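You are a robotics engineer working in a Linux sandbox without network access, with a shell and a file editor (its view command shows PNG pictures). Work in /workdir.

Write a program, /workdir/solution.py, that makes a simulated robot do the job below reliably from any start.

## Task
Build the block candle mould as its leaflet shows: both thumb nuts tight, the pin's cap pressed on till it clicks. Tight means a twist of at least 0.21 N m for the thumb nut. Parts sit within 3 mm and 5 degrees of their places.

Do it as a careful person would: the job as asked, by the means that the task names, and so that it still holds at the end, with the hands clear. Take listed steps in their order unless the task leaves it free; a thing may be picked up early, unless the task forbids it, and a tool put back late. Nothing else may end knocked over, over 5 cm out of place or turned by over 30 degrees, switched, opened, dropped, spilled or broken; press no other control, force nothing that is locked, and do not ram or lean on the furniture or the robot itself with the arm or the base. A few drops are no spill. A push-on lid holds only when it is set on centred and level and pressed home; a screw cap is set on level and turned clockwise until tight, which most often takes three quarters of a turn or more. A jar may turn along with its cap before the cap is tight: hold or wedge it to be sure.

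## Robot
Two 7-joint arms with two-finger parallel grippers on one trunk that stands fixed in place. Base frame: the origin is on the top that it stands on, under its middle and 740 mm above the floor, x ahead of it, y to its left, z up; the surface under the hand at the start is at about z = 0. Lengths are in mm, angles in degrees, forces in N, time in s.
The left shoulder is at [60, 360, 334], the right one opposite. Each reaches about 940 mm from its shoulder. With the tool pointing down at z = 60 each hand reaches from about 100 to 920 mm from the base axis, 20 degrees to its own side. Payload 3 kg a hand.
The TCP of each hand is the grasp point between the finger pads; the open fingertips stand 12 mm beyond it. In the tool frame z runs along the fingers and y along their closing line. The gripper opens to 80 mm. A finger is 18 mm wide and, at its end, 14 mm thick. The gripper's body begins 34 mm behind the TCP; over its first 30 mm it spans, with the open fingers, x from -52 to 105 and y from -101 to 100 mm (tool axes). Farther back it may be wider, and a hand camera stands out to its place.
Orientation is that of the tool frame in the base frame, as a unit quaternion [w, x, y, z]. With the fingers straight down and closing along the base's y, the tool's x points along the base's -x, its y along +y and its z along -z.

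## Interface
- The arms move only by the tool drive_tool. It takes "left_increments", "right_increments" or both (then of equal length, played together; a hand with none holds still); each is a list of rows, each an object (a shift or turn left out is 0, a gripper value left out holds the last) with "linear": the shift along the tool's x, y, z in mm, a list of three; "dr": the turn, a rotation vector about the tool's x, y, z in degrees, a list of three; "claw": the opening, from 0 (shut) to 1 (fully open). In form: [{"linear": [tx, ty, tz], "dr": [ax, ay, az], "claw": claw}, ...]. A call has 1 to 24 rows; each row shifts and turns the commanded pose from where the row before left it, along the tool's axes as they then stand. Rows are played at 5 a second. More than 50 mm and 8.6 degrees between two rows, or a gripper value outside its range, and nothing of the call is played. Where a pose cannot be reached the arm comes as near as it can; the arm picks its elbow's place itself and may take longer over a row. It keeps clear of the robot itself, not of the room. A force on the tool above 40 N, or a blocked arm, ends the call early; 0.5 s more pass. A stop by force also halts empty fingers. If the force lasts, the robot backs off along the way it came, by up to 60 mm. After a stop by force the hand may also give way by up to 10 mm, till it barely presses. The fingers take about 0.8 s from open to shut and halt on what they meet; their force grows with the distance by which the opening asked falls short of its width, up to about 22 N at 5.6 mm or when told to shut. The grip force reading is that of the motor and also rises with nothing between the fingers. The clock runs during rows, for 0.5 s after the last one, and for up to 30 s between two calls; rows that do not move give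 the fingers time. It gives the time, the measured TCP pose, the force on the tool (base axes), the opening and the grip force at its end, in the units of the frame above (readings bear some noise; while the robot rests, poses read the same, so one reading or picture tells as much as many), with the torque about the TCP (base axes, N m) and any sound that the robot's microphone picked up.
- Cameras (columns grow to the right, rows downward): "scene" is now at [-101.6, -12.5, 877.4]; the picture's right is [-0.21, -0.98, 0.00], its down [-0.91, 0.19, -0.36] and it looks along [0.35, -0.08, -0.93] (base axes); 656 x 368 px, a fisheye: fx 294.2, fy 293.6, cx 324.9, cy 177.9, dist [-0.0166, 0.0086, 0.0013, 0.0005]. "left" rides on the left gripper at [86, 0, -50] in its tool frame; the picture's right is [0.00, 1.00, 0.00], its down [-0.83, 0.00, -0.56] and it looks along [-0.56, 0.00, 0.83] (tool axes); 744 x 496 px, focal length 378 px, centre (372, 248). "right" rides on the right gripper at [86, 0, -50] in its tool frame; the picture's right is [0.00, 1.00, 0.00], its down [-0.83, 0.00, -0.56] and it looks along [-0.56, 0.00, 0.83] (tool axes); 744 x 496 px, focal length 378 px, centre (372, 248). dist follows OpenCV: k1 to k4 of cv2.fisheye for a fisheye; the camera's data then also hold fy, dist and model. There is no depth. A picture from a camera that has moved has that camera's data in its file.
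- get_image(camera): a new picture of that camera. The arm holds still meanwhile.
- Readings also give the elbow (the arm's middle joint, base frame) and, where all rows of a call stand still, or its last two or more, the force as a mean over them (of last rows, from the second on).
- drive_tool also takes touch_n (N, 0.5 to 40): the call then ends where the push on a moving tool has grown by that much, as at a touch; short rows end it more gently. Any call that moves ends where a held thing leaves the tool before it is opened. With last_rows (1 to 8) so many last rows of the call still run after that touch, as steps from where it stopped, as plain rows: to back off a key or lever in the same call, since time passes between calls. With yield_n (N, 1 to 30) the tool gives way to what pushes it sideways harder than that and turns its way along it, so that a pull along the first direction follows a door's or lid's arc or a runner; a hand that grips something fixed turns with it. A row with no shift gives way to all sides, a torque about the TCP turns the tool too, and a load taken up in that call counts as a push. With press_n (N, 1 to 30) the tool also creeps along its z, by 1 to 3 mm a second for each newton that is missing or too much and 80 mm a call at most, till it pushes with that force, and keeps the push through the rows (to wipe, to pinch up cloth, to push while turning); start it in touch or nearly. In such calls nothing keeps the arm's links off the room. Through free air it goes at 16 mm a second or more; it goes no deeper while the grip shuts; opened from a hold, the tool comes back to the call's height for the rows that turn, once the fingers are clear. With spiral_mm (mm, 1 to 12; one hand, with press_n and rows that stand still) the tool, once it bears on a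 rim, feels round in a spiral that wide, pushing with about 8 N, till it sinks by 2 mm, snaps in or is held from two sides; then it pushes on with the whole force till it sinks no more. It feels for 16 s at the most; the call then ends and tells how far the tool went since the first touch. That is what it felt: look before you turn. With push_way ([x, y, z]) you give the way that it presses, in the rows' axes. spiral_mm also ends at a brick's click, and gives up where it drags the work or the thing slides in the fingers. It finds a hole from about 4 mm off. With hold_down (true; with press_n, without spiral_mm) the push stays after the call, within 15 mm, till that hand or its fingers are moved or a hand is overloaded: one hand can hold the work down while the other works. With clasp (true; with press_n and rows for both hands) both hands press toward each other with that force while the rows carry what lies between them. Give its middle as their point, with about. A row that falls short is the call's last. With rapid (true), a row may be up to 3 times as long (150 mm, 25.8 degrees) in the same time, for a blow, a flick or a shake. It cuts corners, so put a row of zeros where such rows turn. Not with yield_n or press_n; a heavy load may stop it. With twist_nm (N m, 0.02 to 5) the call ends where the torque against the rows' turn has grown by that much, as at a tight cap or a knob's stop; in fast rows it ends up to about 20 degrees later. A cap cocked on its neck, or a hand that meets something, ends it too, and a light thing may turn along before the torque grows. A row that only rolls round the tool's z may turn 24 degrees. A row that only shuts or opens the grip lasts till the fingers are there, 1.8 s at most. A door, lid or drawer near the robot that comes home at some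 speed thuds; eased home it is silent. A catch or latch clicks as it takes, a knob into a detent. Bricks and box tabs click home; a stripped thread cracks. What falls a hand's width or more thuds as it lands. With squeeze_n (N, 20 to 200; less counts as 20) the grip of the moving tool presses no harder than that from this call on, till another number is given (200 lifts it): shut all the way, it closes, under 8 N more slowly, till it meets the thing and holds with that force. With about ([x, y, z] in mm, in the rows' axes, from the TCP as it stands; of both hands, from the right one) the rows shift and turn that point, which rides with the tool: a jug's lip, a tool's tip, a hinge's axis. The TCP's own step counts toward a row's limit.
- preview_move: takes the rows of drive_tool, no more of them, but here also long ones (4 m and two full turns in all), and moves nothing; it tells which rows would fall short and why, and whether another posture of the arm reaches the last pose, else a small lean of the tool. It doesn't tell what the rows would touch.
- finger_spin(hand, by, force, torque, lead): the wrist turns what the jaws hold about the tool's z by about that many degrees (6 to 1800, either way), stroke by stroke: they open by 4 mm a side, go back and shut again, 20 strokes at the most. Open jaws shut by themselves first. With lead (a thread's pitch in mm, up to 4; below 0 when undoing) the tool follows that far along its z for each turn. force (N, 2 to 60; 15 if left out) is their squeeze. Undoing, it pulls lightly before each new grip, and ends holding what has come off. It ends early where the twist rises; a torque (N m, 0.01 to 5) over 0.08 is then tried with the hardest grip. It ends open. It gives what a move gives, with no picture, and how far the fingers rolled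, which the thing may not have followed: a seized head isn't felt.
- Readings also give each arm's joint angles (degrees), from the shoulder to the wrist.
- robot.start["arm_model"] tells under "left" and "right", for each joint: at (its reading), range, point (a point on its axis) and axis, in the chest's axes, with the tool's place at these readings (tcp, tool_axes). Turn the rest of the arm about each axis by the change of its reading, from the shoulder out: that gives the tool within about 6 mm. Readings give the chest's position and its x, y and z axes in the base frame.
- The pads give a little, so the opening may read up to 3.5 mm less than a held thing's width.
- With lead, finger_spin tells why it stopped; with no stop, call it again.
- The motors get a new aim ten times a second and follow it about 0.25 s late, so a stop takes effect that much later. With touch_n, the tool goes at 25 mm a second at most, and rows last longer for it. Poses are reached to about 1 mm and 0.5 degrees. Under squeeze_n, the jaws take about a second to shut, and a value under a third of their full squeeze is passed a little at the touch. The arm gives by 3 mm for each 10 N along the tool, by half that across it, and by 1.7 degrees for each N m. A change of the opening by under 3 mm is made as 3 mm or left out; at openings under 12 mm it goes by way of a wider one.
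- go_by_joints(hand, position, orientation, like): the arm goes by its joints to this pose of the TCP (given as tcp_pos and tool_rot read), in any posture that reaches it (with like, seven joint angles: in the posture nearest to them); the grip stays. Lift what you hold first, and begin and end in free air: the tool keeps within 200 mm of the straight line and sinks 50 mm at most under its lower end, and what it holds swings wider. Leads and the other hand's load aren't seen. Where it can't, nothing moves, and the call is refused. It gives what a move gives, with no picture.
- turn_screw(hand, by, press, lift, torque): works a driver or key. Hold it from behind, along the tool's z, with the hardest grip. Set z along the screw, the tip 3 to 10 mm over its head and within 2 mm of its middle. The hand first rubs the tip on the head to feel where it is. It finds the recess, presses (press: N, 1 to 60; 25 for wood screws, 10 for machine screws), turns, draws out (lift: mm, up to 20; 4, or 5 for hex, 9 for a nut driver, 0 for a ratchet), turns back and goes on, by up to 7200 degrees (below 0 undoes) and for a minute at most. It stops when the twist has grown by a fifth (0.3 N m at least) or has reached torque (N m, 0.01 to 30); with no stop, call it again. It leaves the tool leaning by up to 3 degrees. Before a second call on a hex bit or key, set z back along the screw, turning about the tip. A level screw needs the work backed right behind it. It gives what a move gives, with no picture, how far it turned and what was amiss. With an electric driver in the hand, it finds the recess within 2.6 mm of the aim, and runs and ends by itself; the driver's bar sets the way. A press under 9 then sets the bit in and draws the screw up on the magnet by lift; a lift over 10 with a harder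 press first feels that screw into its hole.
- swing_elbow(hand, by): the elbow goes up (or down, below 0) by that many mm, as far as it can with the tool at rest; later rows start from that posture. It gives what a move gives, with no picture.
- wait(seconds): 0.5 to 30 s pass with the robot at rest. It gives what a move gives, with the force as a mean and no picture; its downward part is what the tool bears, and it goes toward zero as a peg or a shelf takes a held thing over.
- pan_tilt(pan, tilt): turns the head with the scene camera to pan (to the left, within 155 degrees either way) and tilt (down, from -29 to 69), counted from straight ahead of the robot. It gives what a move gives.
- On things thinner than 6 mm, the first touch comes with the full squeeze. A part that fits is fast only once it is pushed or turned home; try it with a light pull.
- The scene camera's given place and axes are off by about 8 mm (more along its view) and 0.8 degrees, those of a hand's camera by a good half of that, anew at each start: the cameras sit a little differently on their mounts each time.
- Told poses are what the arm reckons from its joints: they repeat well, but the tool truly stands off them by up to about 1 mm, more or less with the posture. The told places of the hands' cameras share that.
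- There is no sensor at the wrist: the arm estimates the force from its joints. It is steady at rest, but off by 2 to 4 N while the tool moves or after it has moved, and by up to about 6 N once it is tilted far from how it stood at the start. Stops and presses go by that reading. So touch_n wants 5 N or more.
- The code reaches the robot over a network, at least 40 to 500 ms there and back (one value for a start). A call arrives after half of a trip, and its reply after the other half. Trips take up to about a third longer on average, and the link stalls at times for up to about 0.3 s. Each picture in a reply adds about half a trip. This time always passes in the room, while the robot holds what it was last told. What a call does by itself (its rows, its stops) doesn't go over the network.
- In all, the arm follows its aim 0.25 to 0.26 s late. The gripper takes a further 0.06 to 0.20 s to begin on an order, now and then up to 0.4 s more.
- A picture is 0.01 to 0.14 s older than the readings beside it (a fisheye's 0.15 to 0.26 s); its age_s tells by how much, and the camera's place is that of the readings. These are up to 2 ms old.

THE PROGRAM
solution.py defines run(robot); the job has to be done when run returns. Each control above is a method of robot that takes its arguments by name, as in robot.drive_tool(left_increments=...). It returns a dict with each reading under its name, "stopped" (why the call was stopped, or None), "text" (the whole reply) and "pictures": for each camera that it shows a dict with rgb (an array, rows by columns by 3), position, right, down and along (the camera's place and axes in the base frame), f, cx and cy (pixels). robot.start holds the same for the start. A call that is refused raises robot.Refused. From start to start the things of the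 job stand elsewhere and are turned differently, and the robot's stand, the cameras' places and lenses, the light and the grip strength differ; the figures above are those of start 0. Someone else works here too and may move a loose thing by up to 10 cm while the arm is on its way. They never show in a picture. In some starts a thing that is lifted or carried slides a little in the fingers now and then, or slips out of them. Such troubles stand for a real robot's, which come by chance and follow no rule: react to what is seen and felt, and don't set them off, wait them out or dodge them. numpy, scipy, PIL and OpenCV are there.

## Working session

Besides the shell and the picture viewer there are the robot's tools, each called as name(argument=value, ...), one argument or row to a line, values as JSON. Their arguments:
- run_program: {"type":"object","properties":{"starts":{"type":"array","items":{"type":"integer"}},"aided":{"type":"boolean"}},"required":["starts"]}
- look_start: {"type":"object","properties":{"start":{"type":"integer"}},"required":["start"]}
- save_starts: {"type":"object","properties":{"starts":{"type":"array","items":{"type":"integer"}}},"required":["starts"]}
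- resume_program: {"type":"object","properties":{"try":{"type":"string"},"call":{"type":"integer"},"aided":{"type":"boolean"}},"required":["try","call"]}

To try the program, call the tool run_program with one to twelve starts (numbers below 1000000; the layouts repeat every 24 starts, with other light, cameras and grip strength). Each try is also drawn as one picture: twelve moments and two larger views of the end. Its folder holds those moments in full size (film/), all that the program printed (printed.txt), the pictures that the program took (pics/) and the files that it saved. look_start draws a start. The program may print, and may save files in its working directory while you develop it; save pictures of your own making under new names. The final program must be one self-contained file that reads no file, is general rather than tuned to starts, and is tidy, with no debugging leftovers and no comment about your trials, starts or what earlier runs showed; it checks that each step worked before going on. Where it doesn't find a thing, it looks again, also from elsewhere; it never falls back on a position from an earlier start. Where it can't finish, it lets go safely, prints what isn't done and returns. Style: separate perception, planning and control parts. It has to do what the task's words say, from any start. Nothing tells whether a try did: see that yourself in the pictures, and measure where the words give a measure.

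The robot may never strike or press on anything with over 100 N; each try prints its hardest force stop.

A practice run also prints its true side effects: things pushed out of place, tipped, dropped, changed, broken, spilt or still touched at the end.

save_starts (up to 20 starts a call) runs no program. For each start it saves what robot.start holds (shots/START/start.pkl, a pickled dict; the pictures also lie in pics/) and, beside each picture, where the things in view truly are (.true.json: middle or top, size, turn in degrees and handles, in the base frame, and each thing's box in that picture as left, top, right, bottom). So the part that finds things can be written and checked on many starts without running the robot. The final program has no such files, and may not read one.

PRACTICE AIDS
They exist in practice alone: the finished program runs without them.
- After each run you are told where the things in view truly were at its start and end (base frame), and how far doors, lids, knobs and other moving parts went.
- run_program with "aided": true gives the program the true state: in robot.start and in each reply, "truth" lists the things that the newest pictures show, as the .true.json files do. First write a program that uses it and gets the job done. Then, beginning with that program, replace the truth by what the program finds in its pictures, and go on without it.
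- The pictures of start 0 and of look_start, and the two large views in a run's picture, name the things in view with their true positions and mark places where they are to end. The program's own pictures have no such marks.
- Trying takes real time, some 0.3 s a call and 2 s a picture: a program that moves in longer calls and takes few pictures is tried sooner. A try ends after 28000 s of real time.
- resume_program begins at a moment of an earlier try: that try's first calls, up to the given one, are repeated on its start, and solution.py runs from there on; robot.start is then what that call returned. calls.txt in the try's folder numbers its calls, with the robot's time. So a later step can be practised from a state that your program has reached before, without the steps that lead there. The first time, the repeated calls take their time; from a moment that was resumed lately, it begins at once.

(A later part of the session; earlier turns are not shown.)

```bash
cd /workdir && sed -n 1182,1602p runs/056_start117/log.txt | grep -v "^ *[0-9]* *[0-9.]* *\(drive_tool\|get_image\|go_by\|preview\)" | cut -c1-170 | awk '{ if ($0 ~ /stroke \{\} None/) {n++; next} if (n) print "  (" n " plain strokes)"; n=0; print}' | head -150; grep leant runs/056_start109/log.txt | cut -c1-400
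```

```text
ACCESS right 38 1.0
650 1198s drive r 2  p [ 427.1 -391.6  329.4] z [-0.42 -0.  ] F [-0.3  3.5 -1.9] M [-0.41  0.1   0.12] w 35.1   
651 1200s go_by r 0  p [ 318.8 -377.7  428.9] z [-0.29  0.04] F [ 2.2 -0.1  1.8] M [-0.19  0.11 -0.17] w 35.1 [-27 -45  16 140   8 101 -28]  
652 1202s go_by r 0  p [ 271.9 -391.   330.5] z [-0.62 -0.  ] F [1.3 1.3 2.2] M [-0.29  0.13  0.07] w 35.1 [-77 -71  58 148  22 113 -56]  
653 1204s drive r 1  p [ 271.8 -391.   330.4] z [-0.61 -0.  ] F [1.1 1.7 1.8] M [-0.32  0.14  0.09] w 35.1   
655 image right
   track 405 base [655] d [-0.27 -0.15  0.1   0.    0.   -0.  ] z 0.1 sup 0.92 115
656 1208s drive r 11  p [ 271.4 -392.1  212.4] z [-0.62  0.  ] F [2.5 2.9 0.8] M [-0.47  0.1   0.17] w 35.1 [-77 -70  75 157  38 100 -53]  
657 image right
   track 406 base [655, 657] d [-0.53 -0.16 -0.18  0.   -0.    0.01] z -0.2 sup 0.89 224
658 1210s drive r 5  p [ 270.9 -391.4  173.3] z [-0.62 -0.01] F [-0.5  1.7  0.2] M [-0.46 -0.01  0.01] w 35.1   
659 image right
   track 407 base [655, 657, 659] d [-0.64 -0.1  -0.25  0.   -0.    0.01] z -0.3 sup 0.89 322
660 1213s drive r 9 {'touch_n': 9} p [ 271.2 -392.4  142.8] z [-0.62 -0.  ] F [2.7 0.  2.6] M [-0.13 -0.03 -0.13] w 35.1 [-80 -67  88 159  48  92 -52]  
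   track 408 nut [655, 657, 659] d [ 0.33  0.26  2.01 -0.    0.01  0.  ] z 130.0 sup 0.79 188
  gauge 5.26
661 1216s drive r 9  p [ 271.1 -392.1  142.6] z [-0.31  0.53] F [-0.4  2.8  8. ] M [-0.35  0.05 -0.05] w 27.2 [-97 -66  82 163  64 106 -19]  
  (1 plain strokes)
662 1219s drive r 9  p [ 271.3 -392.5  142.8] z [-0.61 -0.  ] F [ 2.3  2.2 -0.3] M [-0.47  0.33 -0.1 ] w 35.2 [-80 -67  88 159  48  92 -53]  
663 1222s drive r 9  p [ 271.4 -392.8  142.7] z [-0.31  0.54] F [1.1 1.5 6.6] M [-0.16 -0.06  0.18] w 25.7 [-97 -67  82 163  64 106 -19]  
  (1 plain strokes)
664 1225s drive r 9  p [ 271.3 -393.4  142.5] z [-0.61 -0.  ] F [ 3.1  0.1 -0.1] M [-0.27  0.13 -0.03] w 35.8 [-80 -68  88 159  49  92 -53]  
665 1228s drive r 9  p [ 271.1 -392.2  142.3] z [-0.31  0.53] F [2.2 0.6 1.2] M [ 0.02 -0.12 -0.16] w 26.8 [-97 -67  82 163  64 106 -19]  
  (1 plain strokes)
666 1231s drive r 9  p [ 270.9 -393.6  142.4] z [-0.61 -0.  ] F [0.3 0.1 0.1] M [-0.34 -0.04 -0.11] w 35.8 [-80 -68  88 159  49  92 -53]  
667 1233s drive r 9  p [ 271.1 -392.3  142.1] z [-0.31  0.53] F [2.  1.6 1. ] M [-0.03  0.08 -0.21] w 27.3 [-97 -67  82 163  64 106 -19]  
  (1 plain strokes)
668 1236s drive r 9  p [ 271.5 -392.7  142.3] z [-0.61 -0.  ] F [2.6 1.5 0.9] M [-0.47  0.25  0.25] w 35.3 [-80 -68  88 159  49  92 -53]  
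669 1239s drive r 9  p [ 271.4 -392.8  142.1] z [-0.31  0.53] F [ 1.1 -0.6  2.1] M [-0.19 -0.03 -0.15] w 25.5 [-97 -67  82 163  64 106 -19]  
  (1 plain strokes)
670 1242s drive r 9  p [ 271.  -392.7  142.3] z [-0.61 -0.  ] F [ 2.6  3.5 -0.8] M [-0.52  0.31  0.02] w 35.5 [-80 -68  88 159  49  93 -53]  
671 1245s drive r 9  p [ 271.1 -392.2  142.1] z [-0.31  0.53] F [1.2 4.8 3.5] M [-0.27  0.04 -0.11] w 26.9 [-97 -68  83 163  64 107 -19]  
  (1 plain strokes)
672 1248s drive r 9  p [ 271.7 -393.3  142.4] z [-0.61 -0.  ] F [ 0.1 -0.4  1.3] M [-0.25 -0.01  0.11] w 35.9 [-80 -69  88 159  49  93 -53]  
673 1251s drive r 9  p [ 270.8 -391.9  142.4] z [-0.31  0.53] F [-1.9  2.6  3.6] M [-0.22 -0.4  -0.2 ] w 27.2 [-97 -68  83 163  64 107 -19]  
  (1 plain strokes)
674 1254s drive r 9  p [ 271.4 -393.2  142.5] z [-0.61 -0.  ] F [ 2.   2.9 -1.5] M [-0.47  0.26  0.01] w 35.2 [-80 -69  88 159  49  93 -53]  
675 1257s drive r 9  p [ 271.3 -392.9  142.3] z [-0.31  0.53] F [3.5 0.9 0.5] M [ 0.09 -0.06 -0.12] w 25.6 [-97 -68  83 163  64 107 -19]  
  (1 plain strokes)
676 1260s drive r 9  p [ 271.6 -393.   142.4] z [-0.61 -0.  ] F [1.2 3.  1.1] M [-0.52  0.14  0.17] w 35.6 [-80 -69  88 159  49  93 -53]  
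677 1263s drive r 9  p [ 271.4 -392.9  142.3] z [-0.31  0.53] F [1.8 0.6 2.6] M [-0.12  0.01 -0.06] w 26.8 [-97 -68  83 163  64 107 -19]  
  (1 plain strokes)
678 1266s drive r 9  p [ 271.2 -393.4  142.4] z [-0.61 -0.  ] F [ 2.1  1.2 -0.2] M [-0.32  0.1  -0.1 ] w 35.8 [-80 -69  88 159  49  93 -53]  
679 1269s drive r 9  p [ 271.1 -392.2  142. ] z [-0.31  0.53] F [4.9 4.1 1.6] M [-0.43  0.25  0.07] w 27.2 [-97 -68  83 163  64 107 -19]  
  (1 plain strokes)
680 1271s drive r 9  p [ 271.2 -393.2  142.5] z [-0.61 -0.  ] F [ 2.  -0.2  0.1] M [-0.29  0.07 -0.14] w 35.2 [-80 -69  88 159  50  93 -54]  
681 1274s drive r 9  p [ 271.1 -392.7  142. ] z [-0.3   0.53] F [3.3 0.9 2.5] M [-0.15 -0.06  0.1 ] w 25.5 [-97 -68  83 163  64 107 -19]  
  (1 plain strokes)
682 1277s drive r 9  p [ 271.2 -393.1  142.4] z [-0.61 -0.01] F [ 1.9  0.1 -0.9] M [-0.22  0.29 -0.01] w 35.5 [-80 -70  88 159  50  93 -54]  
683 1280s drive r 9  p [ 270.9 -392.4  142.2] z [-0.31  0.53] F [1.9 4.9 3.1] M [-0.43  0.2   0.1 ] w 26.8 [-97 -69  83 163  64 108 -19]  
  (1 plain strokes)
684 1283s drive r 9  p [ 271.2 -393.5  142.5] z [-0.61  0.  ] F [0.3 0.5 0.3] M [-0.11 -0.01 -0.13] w 35.8 [-80 -70  88 159  50  94 -54]  
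685 1286s drive r 9  p [ 271.2 -392.7  142.3] z [-0.31  0.54] F [1.1 3.8 2.6] M [-0.16  0.03 -0.01] w 27.2 [-98 -68  83 162  64 108 -20]  
  (1 plain strokes)
686 1289s drive r 9  p [ 271.  -393.2  142.5] z [-0.61 -0.  ] F [ 1.7  0.3 -0.8] M [-0.25  0.23 -0.02] w 35.2 [-80 -70  88 159  50  94 -54]  
687 1292s drive r 9  p [ 271.3 -392.8  142.4] z [-0.3   0.53] F [3.6 2.8 0.4] M [-0.3   0.11 -0.05] w 25.5 [-98 -69  83 163  64 108 -20]  
  (1 plain strokes)
688 1295s drive r 9  p [ 271.2 -393.2  142.6] z [-0.61  0.  ] F [-0.5  0.7 -2.4] M [-0.34  0.27 -0.06] w 35.5 [-80 -70  88 159  50  94 -54]  
689 1298s drive r 9  p [ 271.  -392.8  142.4] z [-0.3   0.53] F [3.5 6.2 2.6] M [-0.11  0.07 -0.25] w 26.9 [-97 -69  83 163  65 108 -20]  
  (1 plain strokes)
690 1301s drive r 9  p [ 271.5 -393.7  142.4] z [-0.61 -0.  ] F [-0.9  2.2  0.7] M [-0.56 -0.06  0.12] w 35.9 [-80 -70  88 159  50  94 -54]  
691 1304s drive r 9  p [ 270.8 -392.2  142.3] z [-0.3   0.53] F [0.7 4.3 1.8] M [-0.08 -0.31 -0.17] w 27.2 [-97 -69  83 163  65 108 -20]  
  (1 plain strokes)
692 1307s drive r 9  p [ 271.1 -393.5  142.8] z [-0.61  0.  ] F [ 0.5 -0.4  0.2] M [-0.18  0.2  -0.24] w 35.2 [-80 -70  88 159  50  94 -54]  
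693 1310s drive r 9  p [ 271.2 -392.8  142.3] z [-0.31  0.53] F [2.4 2.9 1.7] M [-0.22  0.02 -0.16] w 25.5 [-98 -69  83 163  65 108 -20]  
  (1 plain strokes)
694 1313s drive r 9  p [ 270.9 -394.   142.3] z [-0.61 -0.  ] F [ 1.3  0.7 -0.3] M [-0.26  0.12 -0.18] w 35.5 [-80 -71  88 159  50  94 -54]  
695 1316s drive r 9  p [ 270.7 -392.6  142.2] z [-0.31  0.53] F [1.9 5.3 5.2] M [-0.42 -0.13 -0.14] w 26.7 [-98 -70  83 163  65 108 -20]  
  (1 plain strokes)
696 1319s drive r 9  p [ 270.7 -393.7  142.4] z [-0.61 -0.  ] F [ 2.4  1.9 -1. ] M [-0.27  0.22  0.09] w 35.8 [-80 -71  88 159  50  94 -54]  
697 1322s drive r 9  p [ 270.8 -392.6  142.2] z [-0.31  0.53] F [0.9 2.2 3.2] M [-0.06  0.3  -0.01] w 27.2 [-98 -69  83 162  64 108 -20]  
  (1 plain strokes)
698 1326s drive r 9  p [ 270.9 -394.2  142.5] z [-0.61 -0.  ] F [ 1.2  0.4 -1.6] M [-0.38  0.2   0.03] w 35.2 [-80 -71  89 159  50  94 -54]  
699 1327s drive r 2  p [ 270.9 -392.2  142.3] z [-0.61 -0.  ] F [ 1.4  0.8 -2.7] M [-0.38  0.22 -0.02] w 35.2   
700 1330s drive r 9  p [ 271.  -392.6  142.9] z [-0.31  0.53] F [-0.2 -3.1  3.3] M [-0.13 -0.07  0.13] w 25.5 [-98 -70  83 162  64 109 -20]  
  (1 plain strokes)
701 1333s drive r 9  p [ 271.5 -391.6  142.6] z [-0.62 -0.  ] F [ 2.9  0.5 -0.9] M [-0.09  0.36 -0.11] w 35.5 [-80 -71  89 158  50  95 -54]  
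702 1336s drive r 9  p [ 271.3 -393.3  142.5] z [-0.31  0.53] F [ 2.5 -5.5  0.9] M [-0.18  0.01  0.12] w 26.9 [-98 -70  83 162  65 109 -20]  
  (1 plain strokes)
703 1339s drive r 9  p [ 271.  -392.   142.8] z [-0.62 -0.  ] F [ 2.8  2.2 -0.3] M [-0.46  0.32  0.06] w 35.9 [-80 -71  88 158  50  95 -54]  
704 1342s drive r 9  p [ 270.8 -393.   142.4] z [-0.31  0.53] F [ 1.  -4.1  1. ] M [-0.08  0.15 -0.25] w 27.1 [-98 -70  83 162  65 109 -20]  
  (1 plain strokes)
705 1345s drive r 9  p [ 270.5 -392.6  142.7] z [-0.61 -0.01] F [ 0.   2.1 -1.2] M [-0.39  0.24  0.01] w 35.1 [-80 -71  89 159  50  95 -54]  
706 1348s drive r 9  p [ 270.9 -392.9  142.5] z [-0.31  0.53] F [ 3.  -4.5  0.9] M [-0.3   0.18  0.12] w 25.5 [-98 -70  83 162  65 109 -20]  
  (1 plain strokes)
707 1352s drive r 9  p [ 271.3 -392.1  142.9] z [-0.62 -0.  ] F [ 1.4  0.4 -1.4] M [-0.28  0.29 -0.12] w 35.5 [-80 -71  89 158  50  95 -54]  
708 1354s drive r 9  p [ 271.2 -393.2  142.9] z [-0.31  0.53] F [ 4.  -3.2  1.2] M [-0.08  0.08  0.04] w 26.9 [-98 -70  83 162  65 109 -20]  
  (1 plain strokes)
709 1357s drive r 9  p [ 271.3 -392.   142.8] z [-0.62 -0.  ] F [ 0.6  1.3 -0.8] M [-0.23  0.17 -0.07] w 35.9 [-80 -72  89 158  50  95 -54]  
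710 1360s drive r 9 {'twist_nm': 0.25} p [ 270.8 -392.5  142.7] z [-0.54  0.3 ] F [ 1.4 -0.9  1.4] M [-0.16  0.09 -0.18] w 27.1 [-91 -70  86 158  56 103 -38] stopped in r
  stroke {'twist_nm': 0.25} stopped in row 6 (right hand): the torque grew by the amount asked; the commanded pose is now the measured one 27.1 2 29
711 1362s drive r 5  p [ 271.4 -392.5  142.8] z [-0.61 -0.01] F [ 2.   1.4 -0.6] M [-0.57  0.32  0.05] w 35.1   
712 1364s drive r 9 {'twist_nm': 0.25} p [ 272.4 -393.2  143.1] z [-0.59  0.16] F [ 0.8  0.  -2.7] M [-0.31  0.21 -0.31] w 25.5 [-86 -71  87 158  53 100 -46] stopped in r
  stroke {'twist_nm': 0.25} stopped in row 4 (right hand): the torque grew by the amount asked; the commanded pose is now the measured one 25.5 3 16
713 1366s drive r 4  p [ 271.6 -392.5  143.1] z [-0.62 -0.  ] F [-0.2  2.4 -1. ] M [-0.43  0.12  0.05] w 35.5   
714 1368s drive r 9 {'twist_nm': 0.25} p [ 272.  -393.1  143.5] z [-0.59  0.19] F [-0.1 -1.4  0.2] M [-0.08  0.36 -0.53] w 25.5 [-88 -70  87 158  53 100 -44] stopped in r
  stroke {'twist_nm': 0.25} stopped in row 5 (right hand): the torque grew by the amount asked; the commanded pose is now the measured one 25.5 1 18
715 1370s drive r 4  p [ 271.3 -392.5  142.5] z [-0.62 -0.01] F [ 1.3  0.4 -0.7] M [-0.24  0.09  0.03] w 35.5   
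716 1372s drive r 6  p [ 270.8 -392.3  142.7] z [-0.51  0.35] F [-0.8 -3.  -1. ] M [-0.06  0.07  0.29] w 26.7   
  (1 plain strokes)
717 1375s drive r 6  p [ 271.3 -392.2  142.8] z [-0.62 -0.01] F [ 1.5  0.7 -1.5] M [-0.35  0.4  -0.01] w 35.6   
718 1377s drive r 6  p [ 271.  -392.4  143. ] z [-0.51  0.35] F [-0.7 -1.7  2.3] M [-0.22  0.1   0.37] w 26.5   
  (1 plain strokes)
719 1379s drive r 6  p [ 271.6 -392.1  142.7] z [-0.62 -0.01] F [ 1.2  0.4 -1.2] M [-0.26  0.22 -0.2 ] w 35.5   
720 1382s drive r 6  p [ 271.2 -392.8  142.9] z [-0.51  0.35] F [-0.8 -0.1  3.3] M [-0.21  0.09  0.34] w 26.6   
  (1 plain strokes)
721 1384s drive r 6  p [ 271.6 -392.5  142.7] z [-0.62 -0.  ] F [ 2.1  1.7 -2.2] M [-0.41  0.37  0.  ] w 35.5   
722 1386s drive r 7  p [ 271.2 -392.4  173.1] z [-0.62 -0.  ] F [-0.5  1.1 -3.4] M [-0.21  0.1   0.06] w 35.5 [-78 -72  83 158  45  98 -56]  
723 1388s drive r 5  p [ 271.8 -390.9  213. ] z [-0.61 -0.01] F [ 1.4  1.3 -3.4] M [-0.22  0.22  0.05] w 35.5   
724 image right
725 1391s drive r 7  p [ 272.  -391.2  329.8] z [-0.61 -0.  ] F [-0.1 -0.8 -1.7] M [-0.19  0.22 -0.17] w 35.5 [-78 -74  59 148  24 114 -59]  
726 image right
   track 409 base [726, 724] d [-0.81 -0.57 -0.06  0.   -0.    0.05] z -0.1 sup 0.88 229
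   track 410 nut [726, 724] d [ 0.05  0.11 -1.02 -0.    0.    0.  ] z 127.2 sup 0.75 122
  gauge 2.23
## Trouble: a nut stands 2.2 mm over the bar and took its twist.
727 1393s go_by r 0  p [ 304.  -356.5  487.6] z [-0.44 -0.01] F [-0.8  1.5 -2.6] M [-0.27  0.06 -0.08] w 35.5 [-44 -46  29 128  10 118 -36]  
728 1395s go_by r 0  p [ 390.4 -430.1  508.8] z [-0.56  0.  ] F [ 1.3  0.5 -1. ] M [-0.22  0.27  0.02] w 35.5 [ -5 -16  -3 108  -6 122  -9]  
729 1396s drive r 1  p [ 390.2 -430.   509. ] z [-0.56  0.  ] F [ 1.4  1.  -0.4] M [-0.26  0.25  0.06] w 35.5   
730 image right
731 1399s go_by r 0  p [389.9 -59.3 509.6] z [-0.56  0.  ] F [ 2.3  0.2 -0.6] M [-0.14  0.17 -0.17] w 35.5 [ 12  -2  20  94  20 116  36]  
732 1400s drive r 1  p [390.1 -60.1 509.5] z [-0.56  0.  ] F [ 2.5  0.2 -0.6] M [-0.17  0.2  -0.13] w 35.5   
733 image right
   track 411 base [730, 733] d [-0.38  0.14 -0.   -0.    0.    0.12] z -0.0 sup 0.87 498
   track 412 rack [730, 733] d [-0.32  0.99  0.02 -0.    0.   -0.05] z 0.0 sup 0.88 562
   track 413 cap [730, 733] d [ 0.25  0.14 -0.04 -0.    0.    0.  ] z -0.0 sup 0.74 31
   track 414 cap [730, 733] d [ 0.44  0.14 -0.05 -0.    0.    0.  ] z -0.1 sup 0.97 31
  MOVED cap [ 0.44  0.14 -0.05 -0.    0.    0.  ]
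=== checkpoint 12 call 733
ACCESS right 38 1.0
734 1404s drive r 2  p [390.1 -60.  509.5] z [-0.56  0.  ] F [ 2.5  0.4 -0.6] M [-0.19  0.2  -0.12] w 35.5   
735 1406s go_by r 0  p [ 302.2 -292.6  527.4] z [-0.41 -0.15] F [ 0.9  2.  -0.4] M [-0.27  0.01  0.11] w 35.5 [ 41 -37 -16 120  -6 121  34]  
736 1409s go_by r 0  p [ 271.5 -391.7  330.1] z [-0.57 -0.24] F [ 2.1  2.2 -0.2] M [-0.35  0.12  0.05] w 35.5 [ 73 -69 -54 148 -32 123  29]  
737 1410s drive r 1  p [ 271.4 -391.8  330.2] z [-0.57 -0.23] F [ 1.9  2.4 -0.2] M [-0.37  0.11  0.11] w 35.5   
739 image right
   track 415 base [739] d [-1.03 -0.49  0.43  0.    0.   -0.01] z 0.4 sup 0.86 130
740 1413s drive r 11  p [ 270.7 -393.1  212.9] z [-0.57 -0.25] F [0.5 0.7 0.6] M [-0.19  0.24 -0.08] w 35.5 [ 73 -68 -71 157 -47 111  29]  
741 image right
   track 416 base [739, 741] d [-1.07 -0.49  0.26  0.   -0.    0.02] z 0.3 sup 0.82 238
   track 417 base [739, 741] d [-1.12 -0.44  0.39  0.01  0.    0.1 ] z 0.4 sup 0.83 235
742 1416s drive r 5  p [ 270.5 -392.6  173.7] z [-0.56 -0.24] F [1.2 2.2 0.9] M [-0.4  -0.04  0.11] w 35.5   
743 image right
   track 418 base [739, 741, 743] d [-0.98 -0.41  0.17 -0.   -0.    0.05] z 0.2 sup 0.79 327
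   track 419 base [739, 741, 743] d [-1.09 -0.13  0.19  0.   -0.    0.3 ] z 0.2 sup 0.82 319
744 1419s drive r 9 {'touch_n': 9} p [ 271.1 -392.8  142.8] z [-0.57 -0.24] F [ 0.7  3.  -0.1] M [-0.39  0.26  0.15] w 35.5 [ 76 -66 -85 160 -57 102  30]  
   track 420 nut [739, 741, 743] d [ 0.22 -0.07 -1.24 -0.    0.01  0.  ] z 127.2 sup 0.78 190
  gauge 2.01
745 1422s drive r 9  p [ 270.8 -392.6  142.6] z [-0.49  0.37] F [ 3.  -1.5  4.3] M [-0.15  0.28  0.13] w 26.7 [ 54 -68 -89 161 -46  86  62]  
  (1 plain strokes)
746 1426s drive r 9  p [ 271.4 -392.6  142.5] z [-0.57 -0.24] F [1.2 0.9 1.2] M [-0.3  -0.01 -0.07] w 35.6 [ 76 -67 -85 159 -57 103  30]  
552 889s go_by l 0  p [177.7 -77.3 329.6] z [-0.  0.] F [-0.2  0.3 -0.8] M [-0.13 -0.07  0.1 ] w 17.2 [ 67 -16   8 136   3  60  88]  the right upper arm leant on something, up to 27 N
```

```bash
cd /workdir && cat dev/harness.py && cat dev/ev.py && cat dev/world.py && ls dev
```

```text
# ---- dev harness ----
import pickle, base64, time, traceback, builtins, zlib
np.set_printoptions(linewidth=200, suppress=True, precision=2)
_LOG = open('log.txt', 'w'); _EV = []; _N = [RESUME_CALL]
KINDS = {k.name: k for k in (BASE, RACK, REST, LEAFLET, PAD, PIN, POST, FLUTED_WALL, SMOOTH_WALL, FRAME, BAR, NUT, CAP)}
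def log(*a):
    builtins.print(*a, file=_LOG, flush=True)
def print(*a):
    log('##', *a); builtins.print(*a)
_call = Link.call
class DevStop(Exception): pass
_T0 = time.time(); DEV_LIMIT = 7000
def _logged(self, name, **kw):
    if time.time() - _T0 > DEV_LIMIT: raise DevStop('dev time limit')
    try:
        r = _call(self, name, **kw)
    except Trouble as t:
        log('REFUSED', name, kw, t); raise
    _N[0] += 1
    side = kw.get('hand') or kw.get('camera') or ('left' if 'left_increments' in kw else 'right')
    if 'clock' in r:
        rows = kw.get(side + '_increments', [])
        opts = {k: v for k, v in kw.items() if 'increments' not in k and k not in ('position', 'orientation', 'like', 'hand')}
        T = tool_pose(r, side); tilt = as_step(T @ FINGERS_DOWN)
        log(_N[0], f"{r['clock']:.0f}s", name[:5], side[0], len(rows), opts or '', 'p', np.array(r[side + '_tcp_pos']), 'z', T[:2, 2].round(3), 'F', np.array(r[side + '_wrist_force']), 'M', np.array(r[side + '_ft_torque']),
            'w', r[side + '_gripper_width'], np.round(r[side + '_joint angles']).astype(int) if len(rows) > 6 or name[0] == 'g' else '', r['stopped'] or '', ' | '.join(l for l in r['text'].split('\n') if not l.startswith(('left_', 'right_', 'clock', 'chest', 'head', 'truth', 'stops so far', 'stopped', 'left joints', 'right joints')))[:400])
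    elif name == 'get_image':
        log(_N[0], 'image', side)
    else:
        log(_N[0], name, r['text'][:200])
    _TRUTH.extend((_N[0], t) for t in r.get('truth', []))
    return r
_TRUTH = []
Link.call = _logged
_init = View.__init__
def _numbered(v, *a):
    _init(v, *a); v.number = _N[0]
    cv2.imwrite(f'v{v.number}.png', v.rgb[:, :, ::-1].astype(np.uint8))
View.__init__ = _numbered
_track = track
def track(views, shape, pose, slack, blockers, pivot=None):
    seen = _track(views, shape, pose, slack, blockers, pivot)
    name = next((k.name for k in KINDS.values() if k.shape is shape), '?')
    log('   track', len(_EV), name, [v.number for v in views], 'd', as_step(inverse(pose) @ seen.pose).round(2), 'z', round(seen.pose[2, 3], 1), 'sup', round(seen.support, 2), seen.points)
    _EV.append(dict(name=name, views=[(v.number, (v.focal, *(v.centre + 0.5)), v.tool, v.mount, v.opening) for v in views], prior=pose, slack=slack, pivot=pivot, pose=seen.pose, support=seen.support, blockers=list(blockers), fronts=[v.in_front for v in views]))
    return seen
def checkpoint(b, tag):
    things = b.scene.things
    if b.grip or b.pilot.route or b.upset: return
    if isinstance(tag, Seat):
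        if not tag.part: return
        tag = ('t' if tag.fast else '') + str(b.seats.index(tag))
    st = dict(things=[(t.kind.name, t.place, None if t.on is None else things.index(t.on)) for t in things],
              arms={s: (a.mount, a.calibrated, a.zeros) for s, a in b.arms.items()}, working=b.pilot.working.side, start=b._start, call=_N[0],
              room=b.scene.table._room.astype(np.uint8), strangers=b.scene.strangers.astype(np.int16),
              seats=[(things.index(s.part) if s.part else None, s.fast) for s in b.seats])
    pickle.dump(st, open(f'cp_{tag}.pkl', 'wb')); log('=== checkpoint', tag, 'call', _N[0])
def run(robot):
    st = pickle.loads(zlib.decompress(base64.b64decode(RESUME))) if RESUME else None
    start = st['start'] if st else {k: v for k, v in robot.start.items()}
    b = Builder(robot, start)
    b._start = {k: v for k, v in start.items() if k not in ('pictures', 'truth')}
    b._start['pictures'] = {c: {k: v for k, v in p.items() if k != 'rgb'} for c, p in start['pictures'].items()}
    t0 = time.process_time()
    try:
        if st:
            if 'clock' not in robot.start: b.link.call('wait', seconds=0.5)
            b.scene.things = [Thing(KINDS[n], p) for n, p, _ in st['things']]
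            for t, (_, _, on) in zip(b.scene.things, st['things']): t.on = None if on is None else b.scene.things[on]
            for s, (m, c, *z) in st['arms'].items(): b.arms[s].mount, b.arms[s].calibrated, b.arms[s].zeros = m, c, (z[0] if z else np.zeros(7))
            b.pilot.working = b.arms[st['working']]
            b.scene.table = Table.__new__(Table); b.scene.table._room = st['room'].astype(float)
            b.scene.strangers = st.get('strangers', b.scene.strangers).astype(float)
            base = b.scene.all_of(BASE)[0]; b.seats = leaflet_steps(base)
            for seat, (k, tight) in zip(b.seats, st.get('seats', [])): seat.part, seat.fast = None if k is None else b.scene.things[k], tight
            if 'seats' not in st:
                for seat in b.seats: seat.part = next((t for t in b.scene.all_of(seat.kind) if t.on is base and apart(t.pose, seat.pose) < 8), None)
            for seat in b.seats:
                if seat.part and seat.kind is PIN: seat.part.put(seat.pose, base)
        try:
            dev_main(b, st)
        except (Impasse, Trouble) as reason:
            print(f'Giving up: {reason}.')
        b.wind_up()
    except Exception:
        log(traceback.format_exc()); print(traceback.format_exc()[-400:])
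    finally:
        pickle.dump(dict(ev=_EV, truth=_TRUTH), open('events.pkl', 'wb')); log('cpu', round(time.process_time() - t0), 'wall', round(time.time() - _T0), 'clock', round(b.link.readings['clock']))
exec(open('/workdir/dev/env.py').read())
KINDS = {k.name: k for k in (BASE, RACK, REST, LEAFLET, PAD, PIN, POST, FLUTED_WALL, SMOOTH_WALL, FRAME, BAR, NUT, CAP)}
def rd(x): return x if '/' in x else sorted(glob.glob(f'/workdir/runs/{x}*'))[0]
def events(d): return pickle.load(open(rd(d)+'/events.pkl','rb'))['ev']
def evview(d,v):
    n,k,tool,mount,op=v
    if isinstance(k,str):
        f=sorted(glob.glob(f'{rd(d)}/pics/*_{k}.png'))[(n-3)//3][:-4]; j=json.load(open(f+'.json')); j['rgb']=cv2.imread(f+'.png')[:,:,::-1]
    else: j=dict(f=k[0],cx=k[1],cy=k[2],rgb=cv2.imread(f'{rd(d)}/v{n}.png')[:,:,::-1])
    return View(j,tool,mount,op)
if __name__=='__main__' and sys.argv[0].endswith('ev.py'):
    import os; os.system('rm -f /workdir/tmp/m.png')
    # ev.py run scale half  ids(a+b)...
    d=sys.argv[1]; E=events(d); sc=float(sys.argv[2]); h=int(sys.argv[3]); ims=[]
    for a in sys.argv[4:]:
        es=[E[int(i)] for i in a.split('+')]; v=evview(d,es[0]['views'][-1]); e=es[-1]
        c=e['pose'][:3,3] if e['pivot'] is None else e['pivot'][:3,3]
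        ims.append(draw(v,[(KINDS[x['name']].shape,x['pose']) for x in es],sc,(c,h) if h else None,e['blockers'] if len(es)==1 else ()))
    grid(ims,min(len(ims),max(1,int(1600//ims[0].shape[1]))))
exec(open('/workdir/dev/env.py').read())
LL=pickle.load(open('/workdir/dev/layouts.pkl','rb'))
def world(s):
    L=LL[s]; S=Scene(); st=pickle.load(open(f'/workdir/shots/{s}/start.pkl','rb'))
    M={h:ArmModel(st['arm_model'][h],np.array(st['chest position'])) for h in('left','right')}
    for n,k in {'mould base':BASE,'top frame':FRAME,'centring bar':BAR,'mould pad':PAD,'thumb nut':NUT,'pin cap':CAP}.items():
        for e in L[n]: S.things.append(Thing(k,upright(*e[:2],0,e[3])@k.rest))
    for e in L['mould leaflet']+L.get('puzzle leaflet',[(L['mould leaflet'][0][0],L['mould leaflet'][0][1]+560,0,-90)]): S.things.append(Thing(LEAFLET,upright(*e[:2],0,e[3])@shift(y=-96)@LEAFLET.rest))
    P=np.array(L['corner post']); rack=Thing(RACK,upright(*P[:,:2].mean(0),0,P[0,3])@shift(26.5,-78.5)); S.things.append(rack)
    for i,sl in enumerate(rack_slots(rack)):
        if i<5 or i in(5,7,10,12): S.things.append(Thing(sl.kind,sl.place,rack))
    S.table=Table([mkview(pickle.load(open(rundir(s)+f'/{o}.pkl','rb'))[0]) for o in('o1','o2')])
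    return S,Planner(S,M)
def pitch_of(hold): return round(np.degrees(np.arcsin(np.clip(-hold.pose[2,0],-1,1))))
KINDS = {k.name: k for k in (BASE, RACK, REST, LEAFLET, PAD, PIN, POST, FLUTED_WALL, SMOOTH_WALL, FRAME, BAR, NUT, CAP)}
def fromcp(d,tag):
    st=pickle.load(open(sorted(glob.glob(f'/workdir/runs/{d}*'))[0]+f'/cp_{tag}.pkl','rb')); S=Scene(); s0=st['start']
    S.things=[Thing(KINDS[n],p) for n,p,_ in st['things']]
    for t,(_,_,on) in zip(S.things,st['things']): t.on=None if on is None else S.things[on]
    S.table=Table.__new__(Table); S.table._room=st['room'].astype(float)
    return S,Planner(S,{h:ArmModel(s0['arm_model'][h],np.array(s0['chest position'])) for h in('left','right')})
ba.py
base0.py
cm.py
dims.py
ends.py
env.py
ev.py
final.py
gripset.py
gs.py
harness.py
lay.py
layid.py
layouts.pkl
lg.sh
m_all.py
m_cap.py
m_drag.py
m_drop.py
m_flip.py
m_mix.py
m_n73.py
m_near.py
m_null.py
m_nut.py
m_nut2.py
m_ped.py
m_rake.py
m_rake2.py
m_self.py
m_servo.py
m_short.py
m_slide.py
m_steps.py
m_survey.py
m_tw.py
meas.py
meas2.py
meas3.py
mk.py
mont.py
p_lay.py
p_over.py
p_self.py
pp.py
rp.py
sub.py
sum.sh
t_18.py
t_cap.py
t_capfit.py
t_case.py
t_fall.py
t_fallwhy.py
t_find.py
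t_fit.py
t_flip.py
t_frames.py
t_grip.py
t_hard.py
t_inhand.py
t_kin.py
t_map.py
t_opt.py
t_opt2.py
t_plan.py
t_prof.py
t_reach.py
t_replay.py
t_reseek.py
t_retrack.py
t_seek.py
t_seekset.py
t_seekshow.py
t_self.py
t_selfeval.py
t_selffit.py
t_selfres.py
t_surv.py
t_surv2.py
t_tab.py
t_why.py
tr.py
world.py
```

```bash
cd /workdir && sed -n 1330,1602p runs/056_start117/log.txt | grep -v "drive r [0-9] \|drive r 1[0-9]\|image\|go_by" | cut -c1-170 | sed 's/stopped in row.*measured one/STOP/' | awk '{ if ($0 ~ /stroke \{\} None/) {s=s" "$4"/"$5; next} if (s) print "  plain:" s; s=""; print}' | head -120; ls runs/056_start117/v*.png | sed 's/.*\/v//; s/.png//' | sort -n | tail -40 | tr '\n' ' '; grep -B6 -A3 leant runs/056_start109/log.txt | cut -c1-220
```

```text
  gauge 2.01
  plain: 26.7/5 26.6/3 26.6/3 26.5/3
  stroke {'twist_nm': 0.25} STOP 25.7 5 8
  stroke {'twist_nm': 0.25} STOP 25.5 2 7
  stroke {'twist_nm': 0.25} STOP 25.6 1 7
  plain: 27.2/6 27.1/4 27.2/7
   track 421 base [769, 767] d [-1.12 -0.56  0.42  0.   -0.   -0.01] z 0.4 sup 0.77 240
   track 422 base [769, 767] d [-1.19 -0.42  0.52  0.    0.    0.12] z 0.5 sup 0.77 234
   track 423 nut [769, 767] d [ 0.07 -0.03 -1.58  0.    0.    0.  ] z 127.1 sup 0.8 122
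  gauge 1.67
=== checkpoint t12 call 769
ACCESS right 0 0.3
774 preview_move every row is in reach
   track 424 base [775] d [-0.23 -0.35  0.38  0.   -0.    0.16] z 0.4 sup 0.95 170
   track 425 base [775, 777] d [-0.36 -0.38  0.47  0.   -0.    0.21] z 0.5 sup 0.95 388
   track 426 base [775, 777, 779] d [-0.43 -0.3   0.59  0.01 -0.    0.21] z 0.6 sup 0.92 617
   track 427 nut [775, 777, 779] d [-0.11 -0.07  2.77  0.    0.    0.  ] z 131.6 sup 0.86 214
  gauge 6.02
  plain: 27.1/7 25.4/4 26.9/6 26.9/4 25.4/4 27.1/4 26.9/4 25.5/7 27.2/7 26.9/2 25.6/4 27.2/5 27.1/2 25.5/3 27.2/4 27.1/1 25.5/4 27.2/4 26.9/4 25.5/3 27.1/4 27.1/3 25.5/2 27.2/6 26.4/5 27.4/6 27.4/4 27.4/6
  stroke {'twist_nm': 0.25} STOP 26.9 2 1
  stroke {'twist_nm': 0.25} STOP 26.9 1 1
  stroke {'twist_nm': 0.25} STOP 26.9 2 1
  plain: 25.6/4 25.6/5 25.6/4
   track 428 base [863, 861] d [-0.58 -0.87  0.45  0.01 -0.   -0.15] z 0.4 sup 0.94 396
   track 429 nut [863, 861] d [ 0.01 -0.07 -1.08  0.    0.    0.  ] z 127.6 sup 0.86 140
  gauge 2.17
## Trouble: a nut stands 2.2 mm over the bar and took its twist.
   track 430 base [866, 869] d [-0.28 -0.34  0.57  0.   -0.   -0.09] z 0.6 sup 0.85 497
   track 431 rack [866, 869] d [-0.36  0.87  0.16  0.   -0.   -0.03] z 0.2 sup 0.89 562
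   track 432 cap [866, 869] d [-0.01  0.06 -0.03 -0.    0.    0.  ] z -0.0 sup 1.0 31
=== checkpoint 13 call 869
ACCESS right 0 0.3
873 preview_move every row is in reach
   track 433 base [874] d [-0.39 -1.11  0.12  0.   -0.   -0.11] z 0.1 sup 0.96 174
   track 434 base [874, 876] d [-0.32 -0.84  0.05  0.   -0.   -0.15] z 0.1 sup 0.94 390
   track 435 base [874, 876, 878] d [-0.32 -0.84  0.3   0.01 -0.   -0.17] z 0.3 sup 0.92 618
   track 436 nut [874, 876, 878] d [ 0.12 -0.06 -1.08  0.    0.   -0.  ] z 127.5 sup 0.76 213
  gauge 2.17
  plain: 27.4/0 27.3/4 27.1/6 25.6/4 27.2/1
  stroke {'twist_nm': 0.25} STOP 27.1 1 46
  stroke {'twist_nm': 0.25} None 26.9 4 60
  stroke {'twist_nm': 0.25} None 25.5 5 60
  stroke {'twist_nm': 0.25} None 27.1 4 60
  stroke {'twist_nm': 0.25} None 27.1 6 60
  stroke {'twist_nm': 0.25} None 25.5 3 60
  stroke {'twist_nm': 0.25} None 26.9 6 60
  stroke {'twist_nm': 0.25} None 26.9 5 60
  stroke {'twist_nm': 0.25} STOP 25.4 2 30
  stroke {'twist_nm': 0.25} STOP 26.5 0 3
  stroke {'twist_nm': 0.25} STOP 25.9 2 10
  plain: 26.9/2 26.6/2 26.4/3
   track 437 base [922, 920] d [-0.25 -1.06  0.39  0.   -0.   -0.27] z 0.4 sup 0.91 393
   track 438 nut [922, 920] d [-0.01 -0.11 -3.   -0.    0.    0.  ] z 125.6 sup 0.79 141
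  gauge 0.25
=== checkpoint t13 call 922
MOVE cap right at [ 0.    0.   16.68] lean 25 drop 0 cost 3.0 to [ 349.54 -392.42  136.39] base
640 647 649 655 657 659 724 726 730 733 739 741 743 767 769 775 777 779 861 863 866 869 874 876 878 920 922 927 929 931 940 943 947 950 953 956 959 962 965 968   gripped 17.3
548 876s drive l 6  p [ 268.3 -287.3   49.4] z [-0. -0.] F [-0.6  1.5 -1.3] M [-0.17  0.   -0.07] w 17.3   
549 878s drive l 5  p [ 268.2 -288.4   89.8] z [-0. -0.] F [ 0.1  0.  -1.7] M [-0.08  0.14 -0.17] w 17.3   
550 881s drive l 13  p [ 267.5 -288.7  330. ] z [0. 0.] F [-0.3  0.  -2.8] M [-0.09  0.06 -0.04] w 17.3 [  44   28   35   85  -17   72 -194]  
551 image left
   track 317 bar [551] d [ 0.08  0.39  0.02  0.   -0.04 -0.05] z 316.7 sup 0.72 76
552 889s go_by l 0  p [177.7 -77.3 329.6] z [-0.  0.] F [-0.2  0.3 -0.8] M [-0.13 -0.07  0.1 ] w 17.2 [ 67 -16   8 136   3  60  88]  the right upper arm leant on something, up to 27 N
553 890s drive l 1  p [177.7 -77.4 329.7] z [-0.  0.] F [-0.2  0.2 -0.8] M [-0.12 -0.06  0.1 ] w 17.2   
554 preview_move every row is in reach
555 image left
```

```bash
cd /workdir && python3 - <<'E'
import cv2,numpy as np
d='runs/056_start117/'
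ims=[]
for n in (947,950,953,956,959,962):
    im=cv2.imread(f'{d}v{n}.png'); cv2.putText(im,str(n),(5,22),0,0.8,(0,255,255),2); ims.append(im)
cv2.imwrite('tmp/m.png',np.vstack([np.hstack(ims[k:k+2]) for k in (0,2,4)]))
E
cat src/40_arm_model.py
```

```text
# ================================================================================================
# Planning
# ================================================================================================

class ArmModel:
    """Kinematics and rough bulk of one arm. A posture is a row of seven joint readings."""

    # Per joint: the twist and the side step from the joint before, then the step along the axis.
    LINKS = np.array([turn(x=twist) @ shift(aside, 0, along) for twist, aside, along in (
        (0, 0, 0), (-90, 0, 0), (90, 0, 316), (90, 82.5, 0), (-90, -82.5, 384), (90, 0, 0), (90, 88, 207))])
    ZERO = np.array([0, 0, 0, 0, 0, 180, 180.0])
    # Balls (x, y, z, radius) around the pedestal and each link, with the berth that the robot gives itself.
    # The last link is the tool.
    BALLS = (
        ((7, 11, -294, 72), (-76, -5, -287, 85), (5, 4, -227, 87)),
        ((1, -2, -161, 63), (-6, -25, -119, 65), (-11, -30, -25, 60), (0, -68, 0, 64)),
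        ((-2, -21, 82, 63), (-4, -41, 47, 68), (1, -102, 23, 63), (3, -160, -2, 61)),
        ((0, 0, -95, 60), (42, 35, -42, 64), (83, 55, 0, 62)),
        ((0, 0, 55, 58), (-40, 35, 30, 58), (-83, 95, 0, 58)),
        ((0, 0, -230, 56), (0, 45, -180, 44), (0, 75, -125, 36), (0, 85, -65, 38), (0, 75, 0, 52)),
        ((-8, 2, 6, 42), (31, 20, 11, 43), (85, 30, 2, 54), (88, -8, 3, 53), (75, 52, -2, 52)),
        ((-12, 4, -142, 43), (18, 5, -145, 46), (-12, 73, -112, 33), (93, 3, -67, 26), (57, -3, -89, 17),
         (-31, -1, -49, 32), (-21, 2, -83, 40), (2, -72, -98, 39), (14, 91, -83, 18),
         *((0, y, -52, 31) for y in (-82, 82)), *((0, y, z, 28) for y in (-41, 0, 41) for z in (-54, -89)),
         (0, -49, 9, 18), (0, 49, 9, 18)),
    )
    LINK_OF = np.concatenate([[k] * len(balls) for k, balls in enumerate(BALLS)])
    RADII = np.array([ball[3] for balls in BALLS for ball in balls], float)
    MAST = np.array([(-29, -10, 26, 53), (16, 11, 32, 30), (16, -11, 32, 30), (1, 0, 76, 28), (-24, -9, 84, 35),
                     *((-17 - 0.17 * z, 0, 130 + z, 22) for z in range(0, 480, 30)),
                     *((-95, 0, z, 34) for z in range(610, 800, 45)), (-130, 0, 880, 97)], float)
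    # Points on the pedestals, and on the berths round them that the robot keeps its hands out of.
    PEDESTALS = np.concatenate([points for y in (-360, 360) for points in (
        box_skin(box((-90, 78), (y - 95, y + 95), (0, 16)), 8),
        *(level_spots(ring(73 - z / 9, 80, 60, y), z) for z in range(0, 140, 8)))])
    BERTHS = np.concatenate([level_spots(ring(np.interp(z, (100, 120), (97, 75)), 100, 66, y), z)
                             for y in (-354, 354) for z in range(30, 180, 6)])

    def __init__(self, told, chest):
        self.shoulder = np.array(told['point'][0]) + chest
        self.limits = np.array(told['range'], float)
        side = np.sign(told['axis'][0][2])
        self.sense = np.array([side, 1, side, -1, side, -1, side])
        self.centres = [np.c_[np.array(balls)[:, :3], np.ones(len(balls))].T for balls in self.BALLS]
        for centres, across in zip(self.centres, (1, 1, 2, 1, 2, 1, 2, 1)):  # the left arm mirrors the right one
            centres[across] *= side

    @classmethod
    def _link(cls, k, angles):
        spin = np.zeros(np.shape(angles) + (4, 4))
        spin[..., 0, 0] = spin[..., 1, 1] = np.cos(angles)
        spin[..., 1, 0] = np.sin(angles)
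        spin[..., 0, 1] = -spin[..., 1, 0]
        spin[..., 2, 2] = spin[..., 3, 3] = 1
        return cls.LINKS[k] @ spin

    def frames(self, postures):
        """The frames of the pedestal and the seven links, for rows of postures."""
        links = self._link(slice(7), np.radians(np.atleast_2d(postures) * self.sense + self.ZERO))
        frames = np.empty((8, len(links), 4, 4))
        frames[0] = shift(*self.shoulder)
        for k in range(7):
            frames[k + 1] = frames[k] @ links[:, k]
        return frames

    def strays(self, postures, zeros):
        """How the tool stands off its told poses if the joints truly stand some degrees off their readings."""
        return np.linalg.inv(self.frames(postures)[-1]) @ self.frames(np.add(postures, zeros))[-1]

    def balls(self, postures):
        placed = [(frame @ centres)[:, :3] for frame, centres in zip(self.frames(postures), self.centres)]
        return np.concatenate(placed, axis=2).transpose(0, 2, 1)

    def postures(self, pose, spacing=2.5):
        """The postures within the joint limits that reach a pose, for a sweep of the last joint."""
        last = np.radians(np.arange(*self.limits[6], spacing) * self.sense[6] + self.ZERO[6])
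        wrist = pose @ inverse(self._link(6, last))
        seen = (inverse(wrist) @ np.r_[self.shoulder, 1])[:, :3]
        upper, lower = np.hypot(316, 82.5), np.hypot(384, 82.5)
        with np.errstate(invalid='ignore', divide='ignore'):
            bend = np.arccos(((seen ** 2).sum(1) - upper ** 2 - lower ** 2) / (2 * upper * lower))
            elbow = -bend - np.arctan2(82.5, 316) - np.arctan2(82.5, 384)
            along = inverse(self._link(3, np.nan_to_num(elbow)) @ self._link(4, 0.0)) @ [0, 0, -316, 1]
            roll = np.arcsin(seen[:, 2] / along[:, 0])
        found = []
        for fifth in (roll, np.pi - roll):
            sixth = (np.arctan2(along[:, 2], along[:, 0] * np.cos(fifth))
                     - np.arctan2(seen[:, 1], seen[:, 0]))
            forearm = self._link(3, elbow) @ self._link(4, fifth) @ self._link(5, sixth)
            ball = wrist[:, :3, :3] @ forearm[:, :3, :3].transpose(0, 2, 1)
            for sign in (1, -1):
                found.append(np.c_[np.arctan2(sign * ball[:, 1, 2], sign * ball[:, 0, 2]),
                                   sign * np.arccos(np.clip(ball[:, 2, 2], -1, 1)),
                                   np.arctan2(sign * ball[:, 2, 1], -sign * ball[:, 2, 0]),
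                                   elbow, fifth, sixth, last])
        middle = self.limits.mean(axis=1)
        found = (np.degrees(np.concatenate(found)) - self.ZERO) * self.sense
        found = (found - middle + 180) % 360 - 180 + middle
        return found[self.slack(found).min(axis=1) >= 0]

    def jacobians(self, postures):
        """The tool's poses, and how they move with each joint: mm per radian, and radians times 200."""
        frames = self.frames(postures)[1:]
        axes, levers = frames[..., :3, 2].T * self.sense, (frames[-1, :, :3, 3] - frames[..., :3, 3]).T
        moves = axes[[1, 2, 0]] * levers[[2, 0, 1]] - axes[[2, 0, 1]] * levers[[1, 2, 0]]
        return frames[-1], np.concatenate([moves, 200 * axes]).transpose(1, 0, 2)

    def follow(self, postures, poses):
        """The postures that lead through close poses with the least motion; not a number where none does."""
        chain = []
        for pose in poses:
            for _ in range(2):
                now, jacobians = self.jacobians(np.where(np.isnan(postures), 0, postures))
                spin = pose[:3, :3] @ now[:, :3, :3].transpose(0, 2, 1)
                spin = (spin - spin.transpose(0, 2, 1))[:, [2, 0, 1], [1, 2, 0]]
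                error = np.hstack([pose[:3, 3] - now[:, :3, 3], 100 * spin])
                across = jacobians.transpose(0, 2, 1)
                change = across @ np.linalg.solve(jacobians @ across + np.eye(6), error[..., None])
                postures = postures + np.degrees(change[..., 0])
            postures = np.where(np.abs(error).max(axis=1, keepdims=True) < 5, postures, np.nan)
            chain.append(postures)
        return np.array(chain)

    def slack(self, postures):
        """How far each joint is from its nearer limit."""
        return np.minimum(postures - self.limits[:, 0], self.limits[:, 1] - postures)

    @staticmethod
    def _gap(centres, radii, others, other_radii):
        squares = (centres ** 2).sum(axis=2)[:, :, None] + (others ** 2).sum(axis=2)[:, None]
        spans = np.sqrt(np.abs(squares - 2 * centres @ others.transpose(0, 2, 1)))
        return (spans - (radii[:, None] + other_radii)).reshape(len(spans), -1).min(axis=1)

    def own_gap(self, balls):
        """The least gap between the far links and the arm's own near links or the mast."""
        far, near = np.arange(len(self.RADII)) >= np.argmax(self.LINK_OF == 5) + 2, self.LINK_OF <= 2
        moving = self.LINK_OF >= 3
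        return np.minimum(self._gap(balls[:, far], self.RADII[far], balls[:, near], self.RADII[near]),
                          self._gap(balls[:, moving], self.RADII[moving], self.MAST[None, :, :3], self.MAST[:, 3]))

    def load_gap(self, postures, load):
        """The least gap between balls round some points of the tool's frame and the arm's near links or the mast."""
        tools, near = self.frames(postures)[-1], self.LINK_OF <= 3
        points, sizes = load @ tools[:, :3, :3].transpose(0, 2, 1) + tools[:, None, :3, 3], np.full(len(load), 22)
        return np.minimum(self._gap(points, sizes, self.balls(postures)[:, near], self.RADII[near]),
                          self._gap(points, sizes, self.MAST[None, :, :3], self.MAST[:, 3]))

    def gap_to_arm(self, balls, other):
        return self._gap(balls, self.RADII, other, self.RADII)
```

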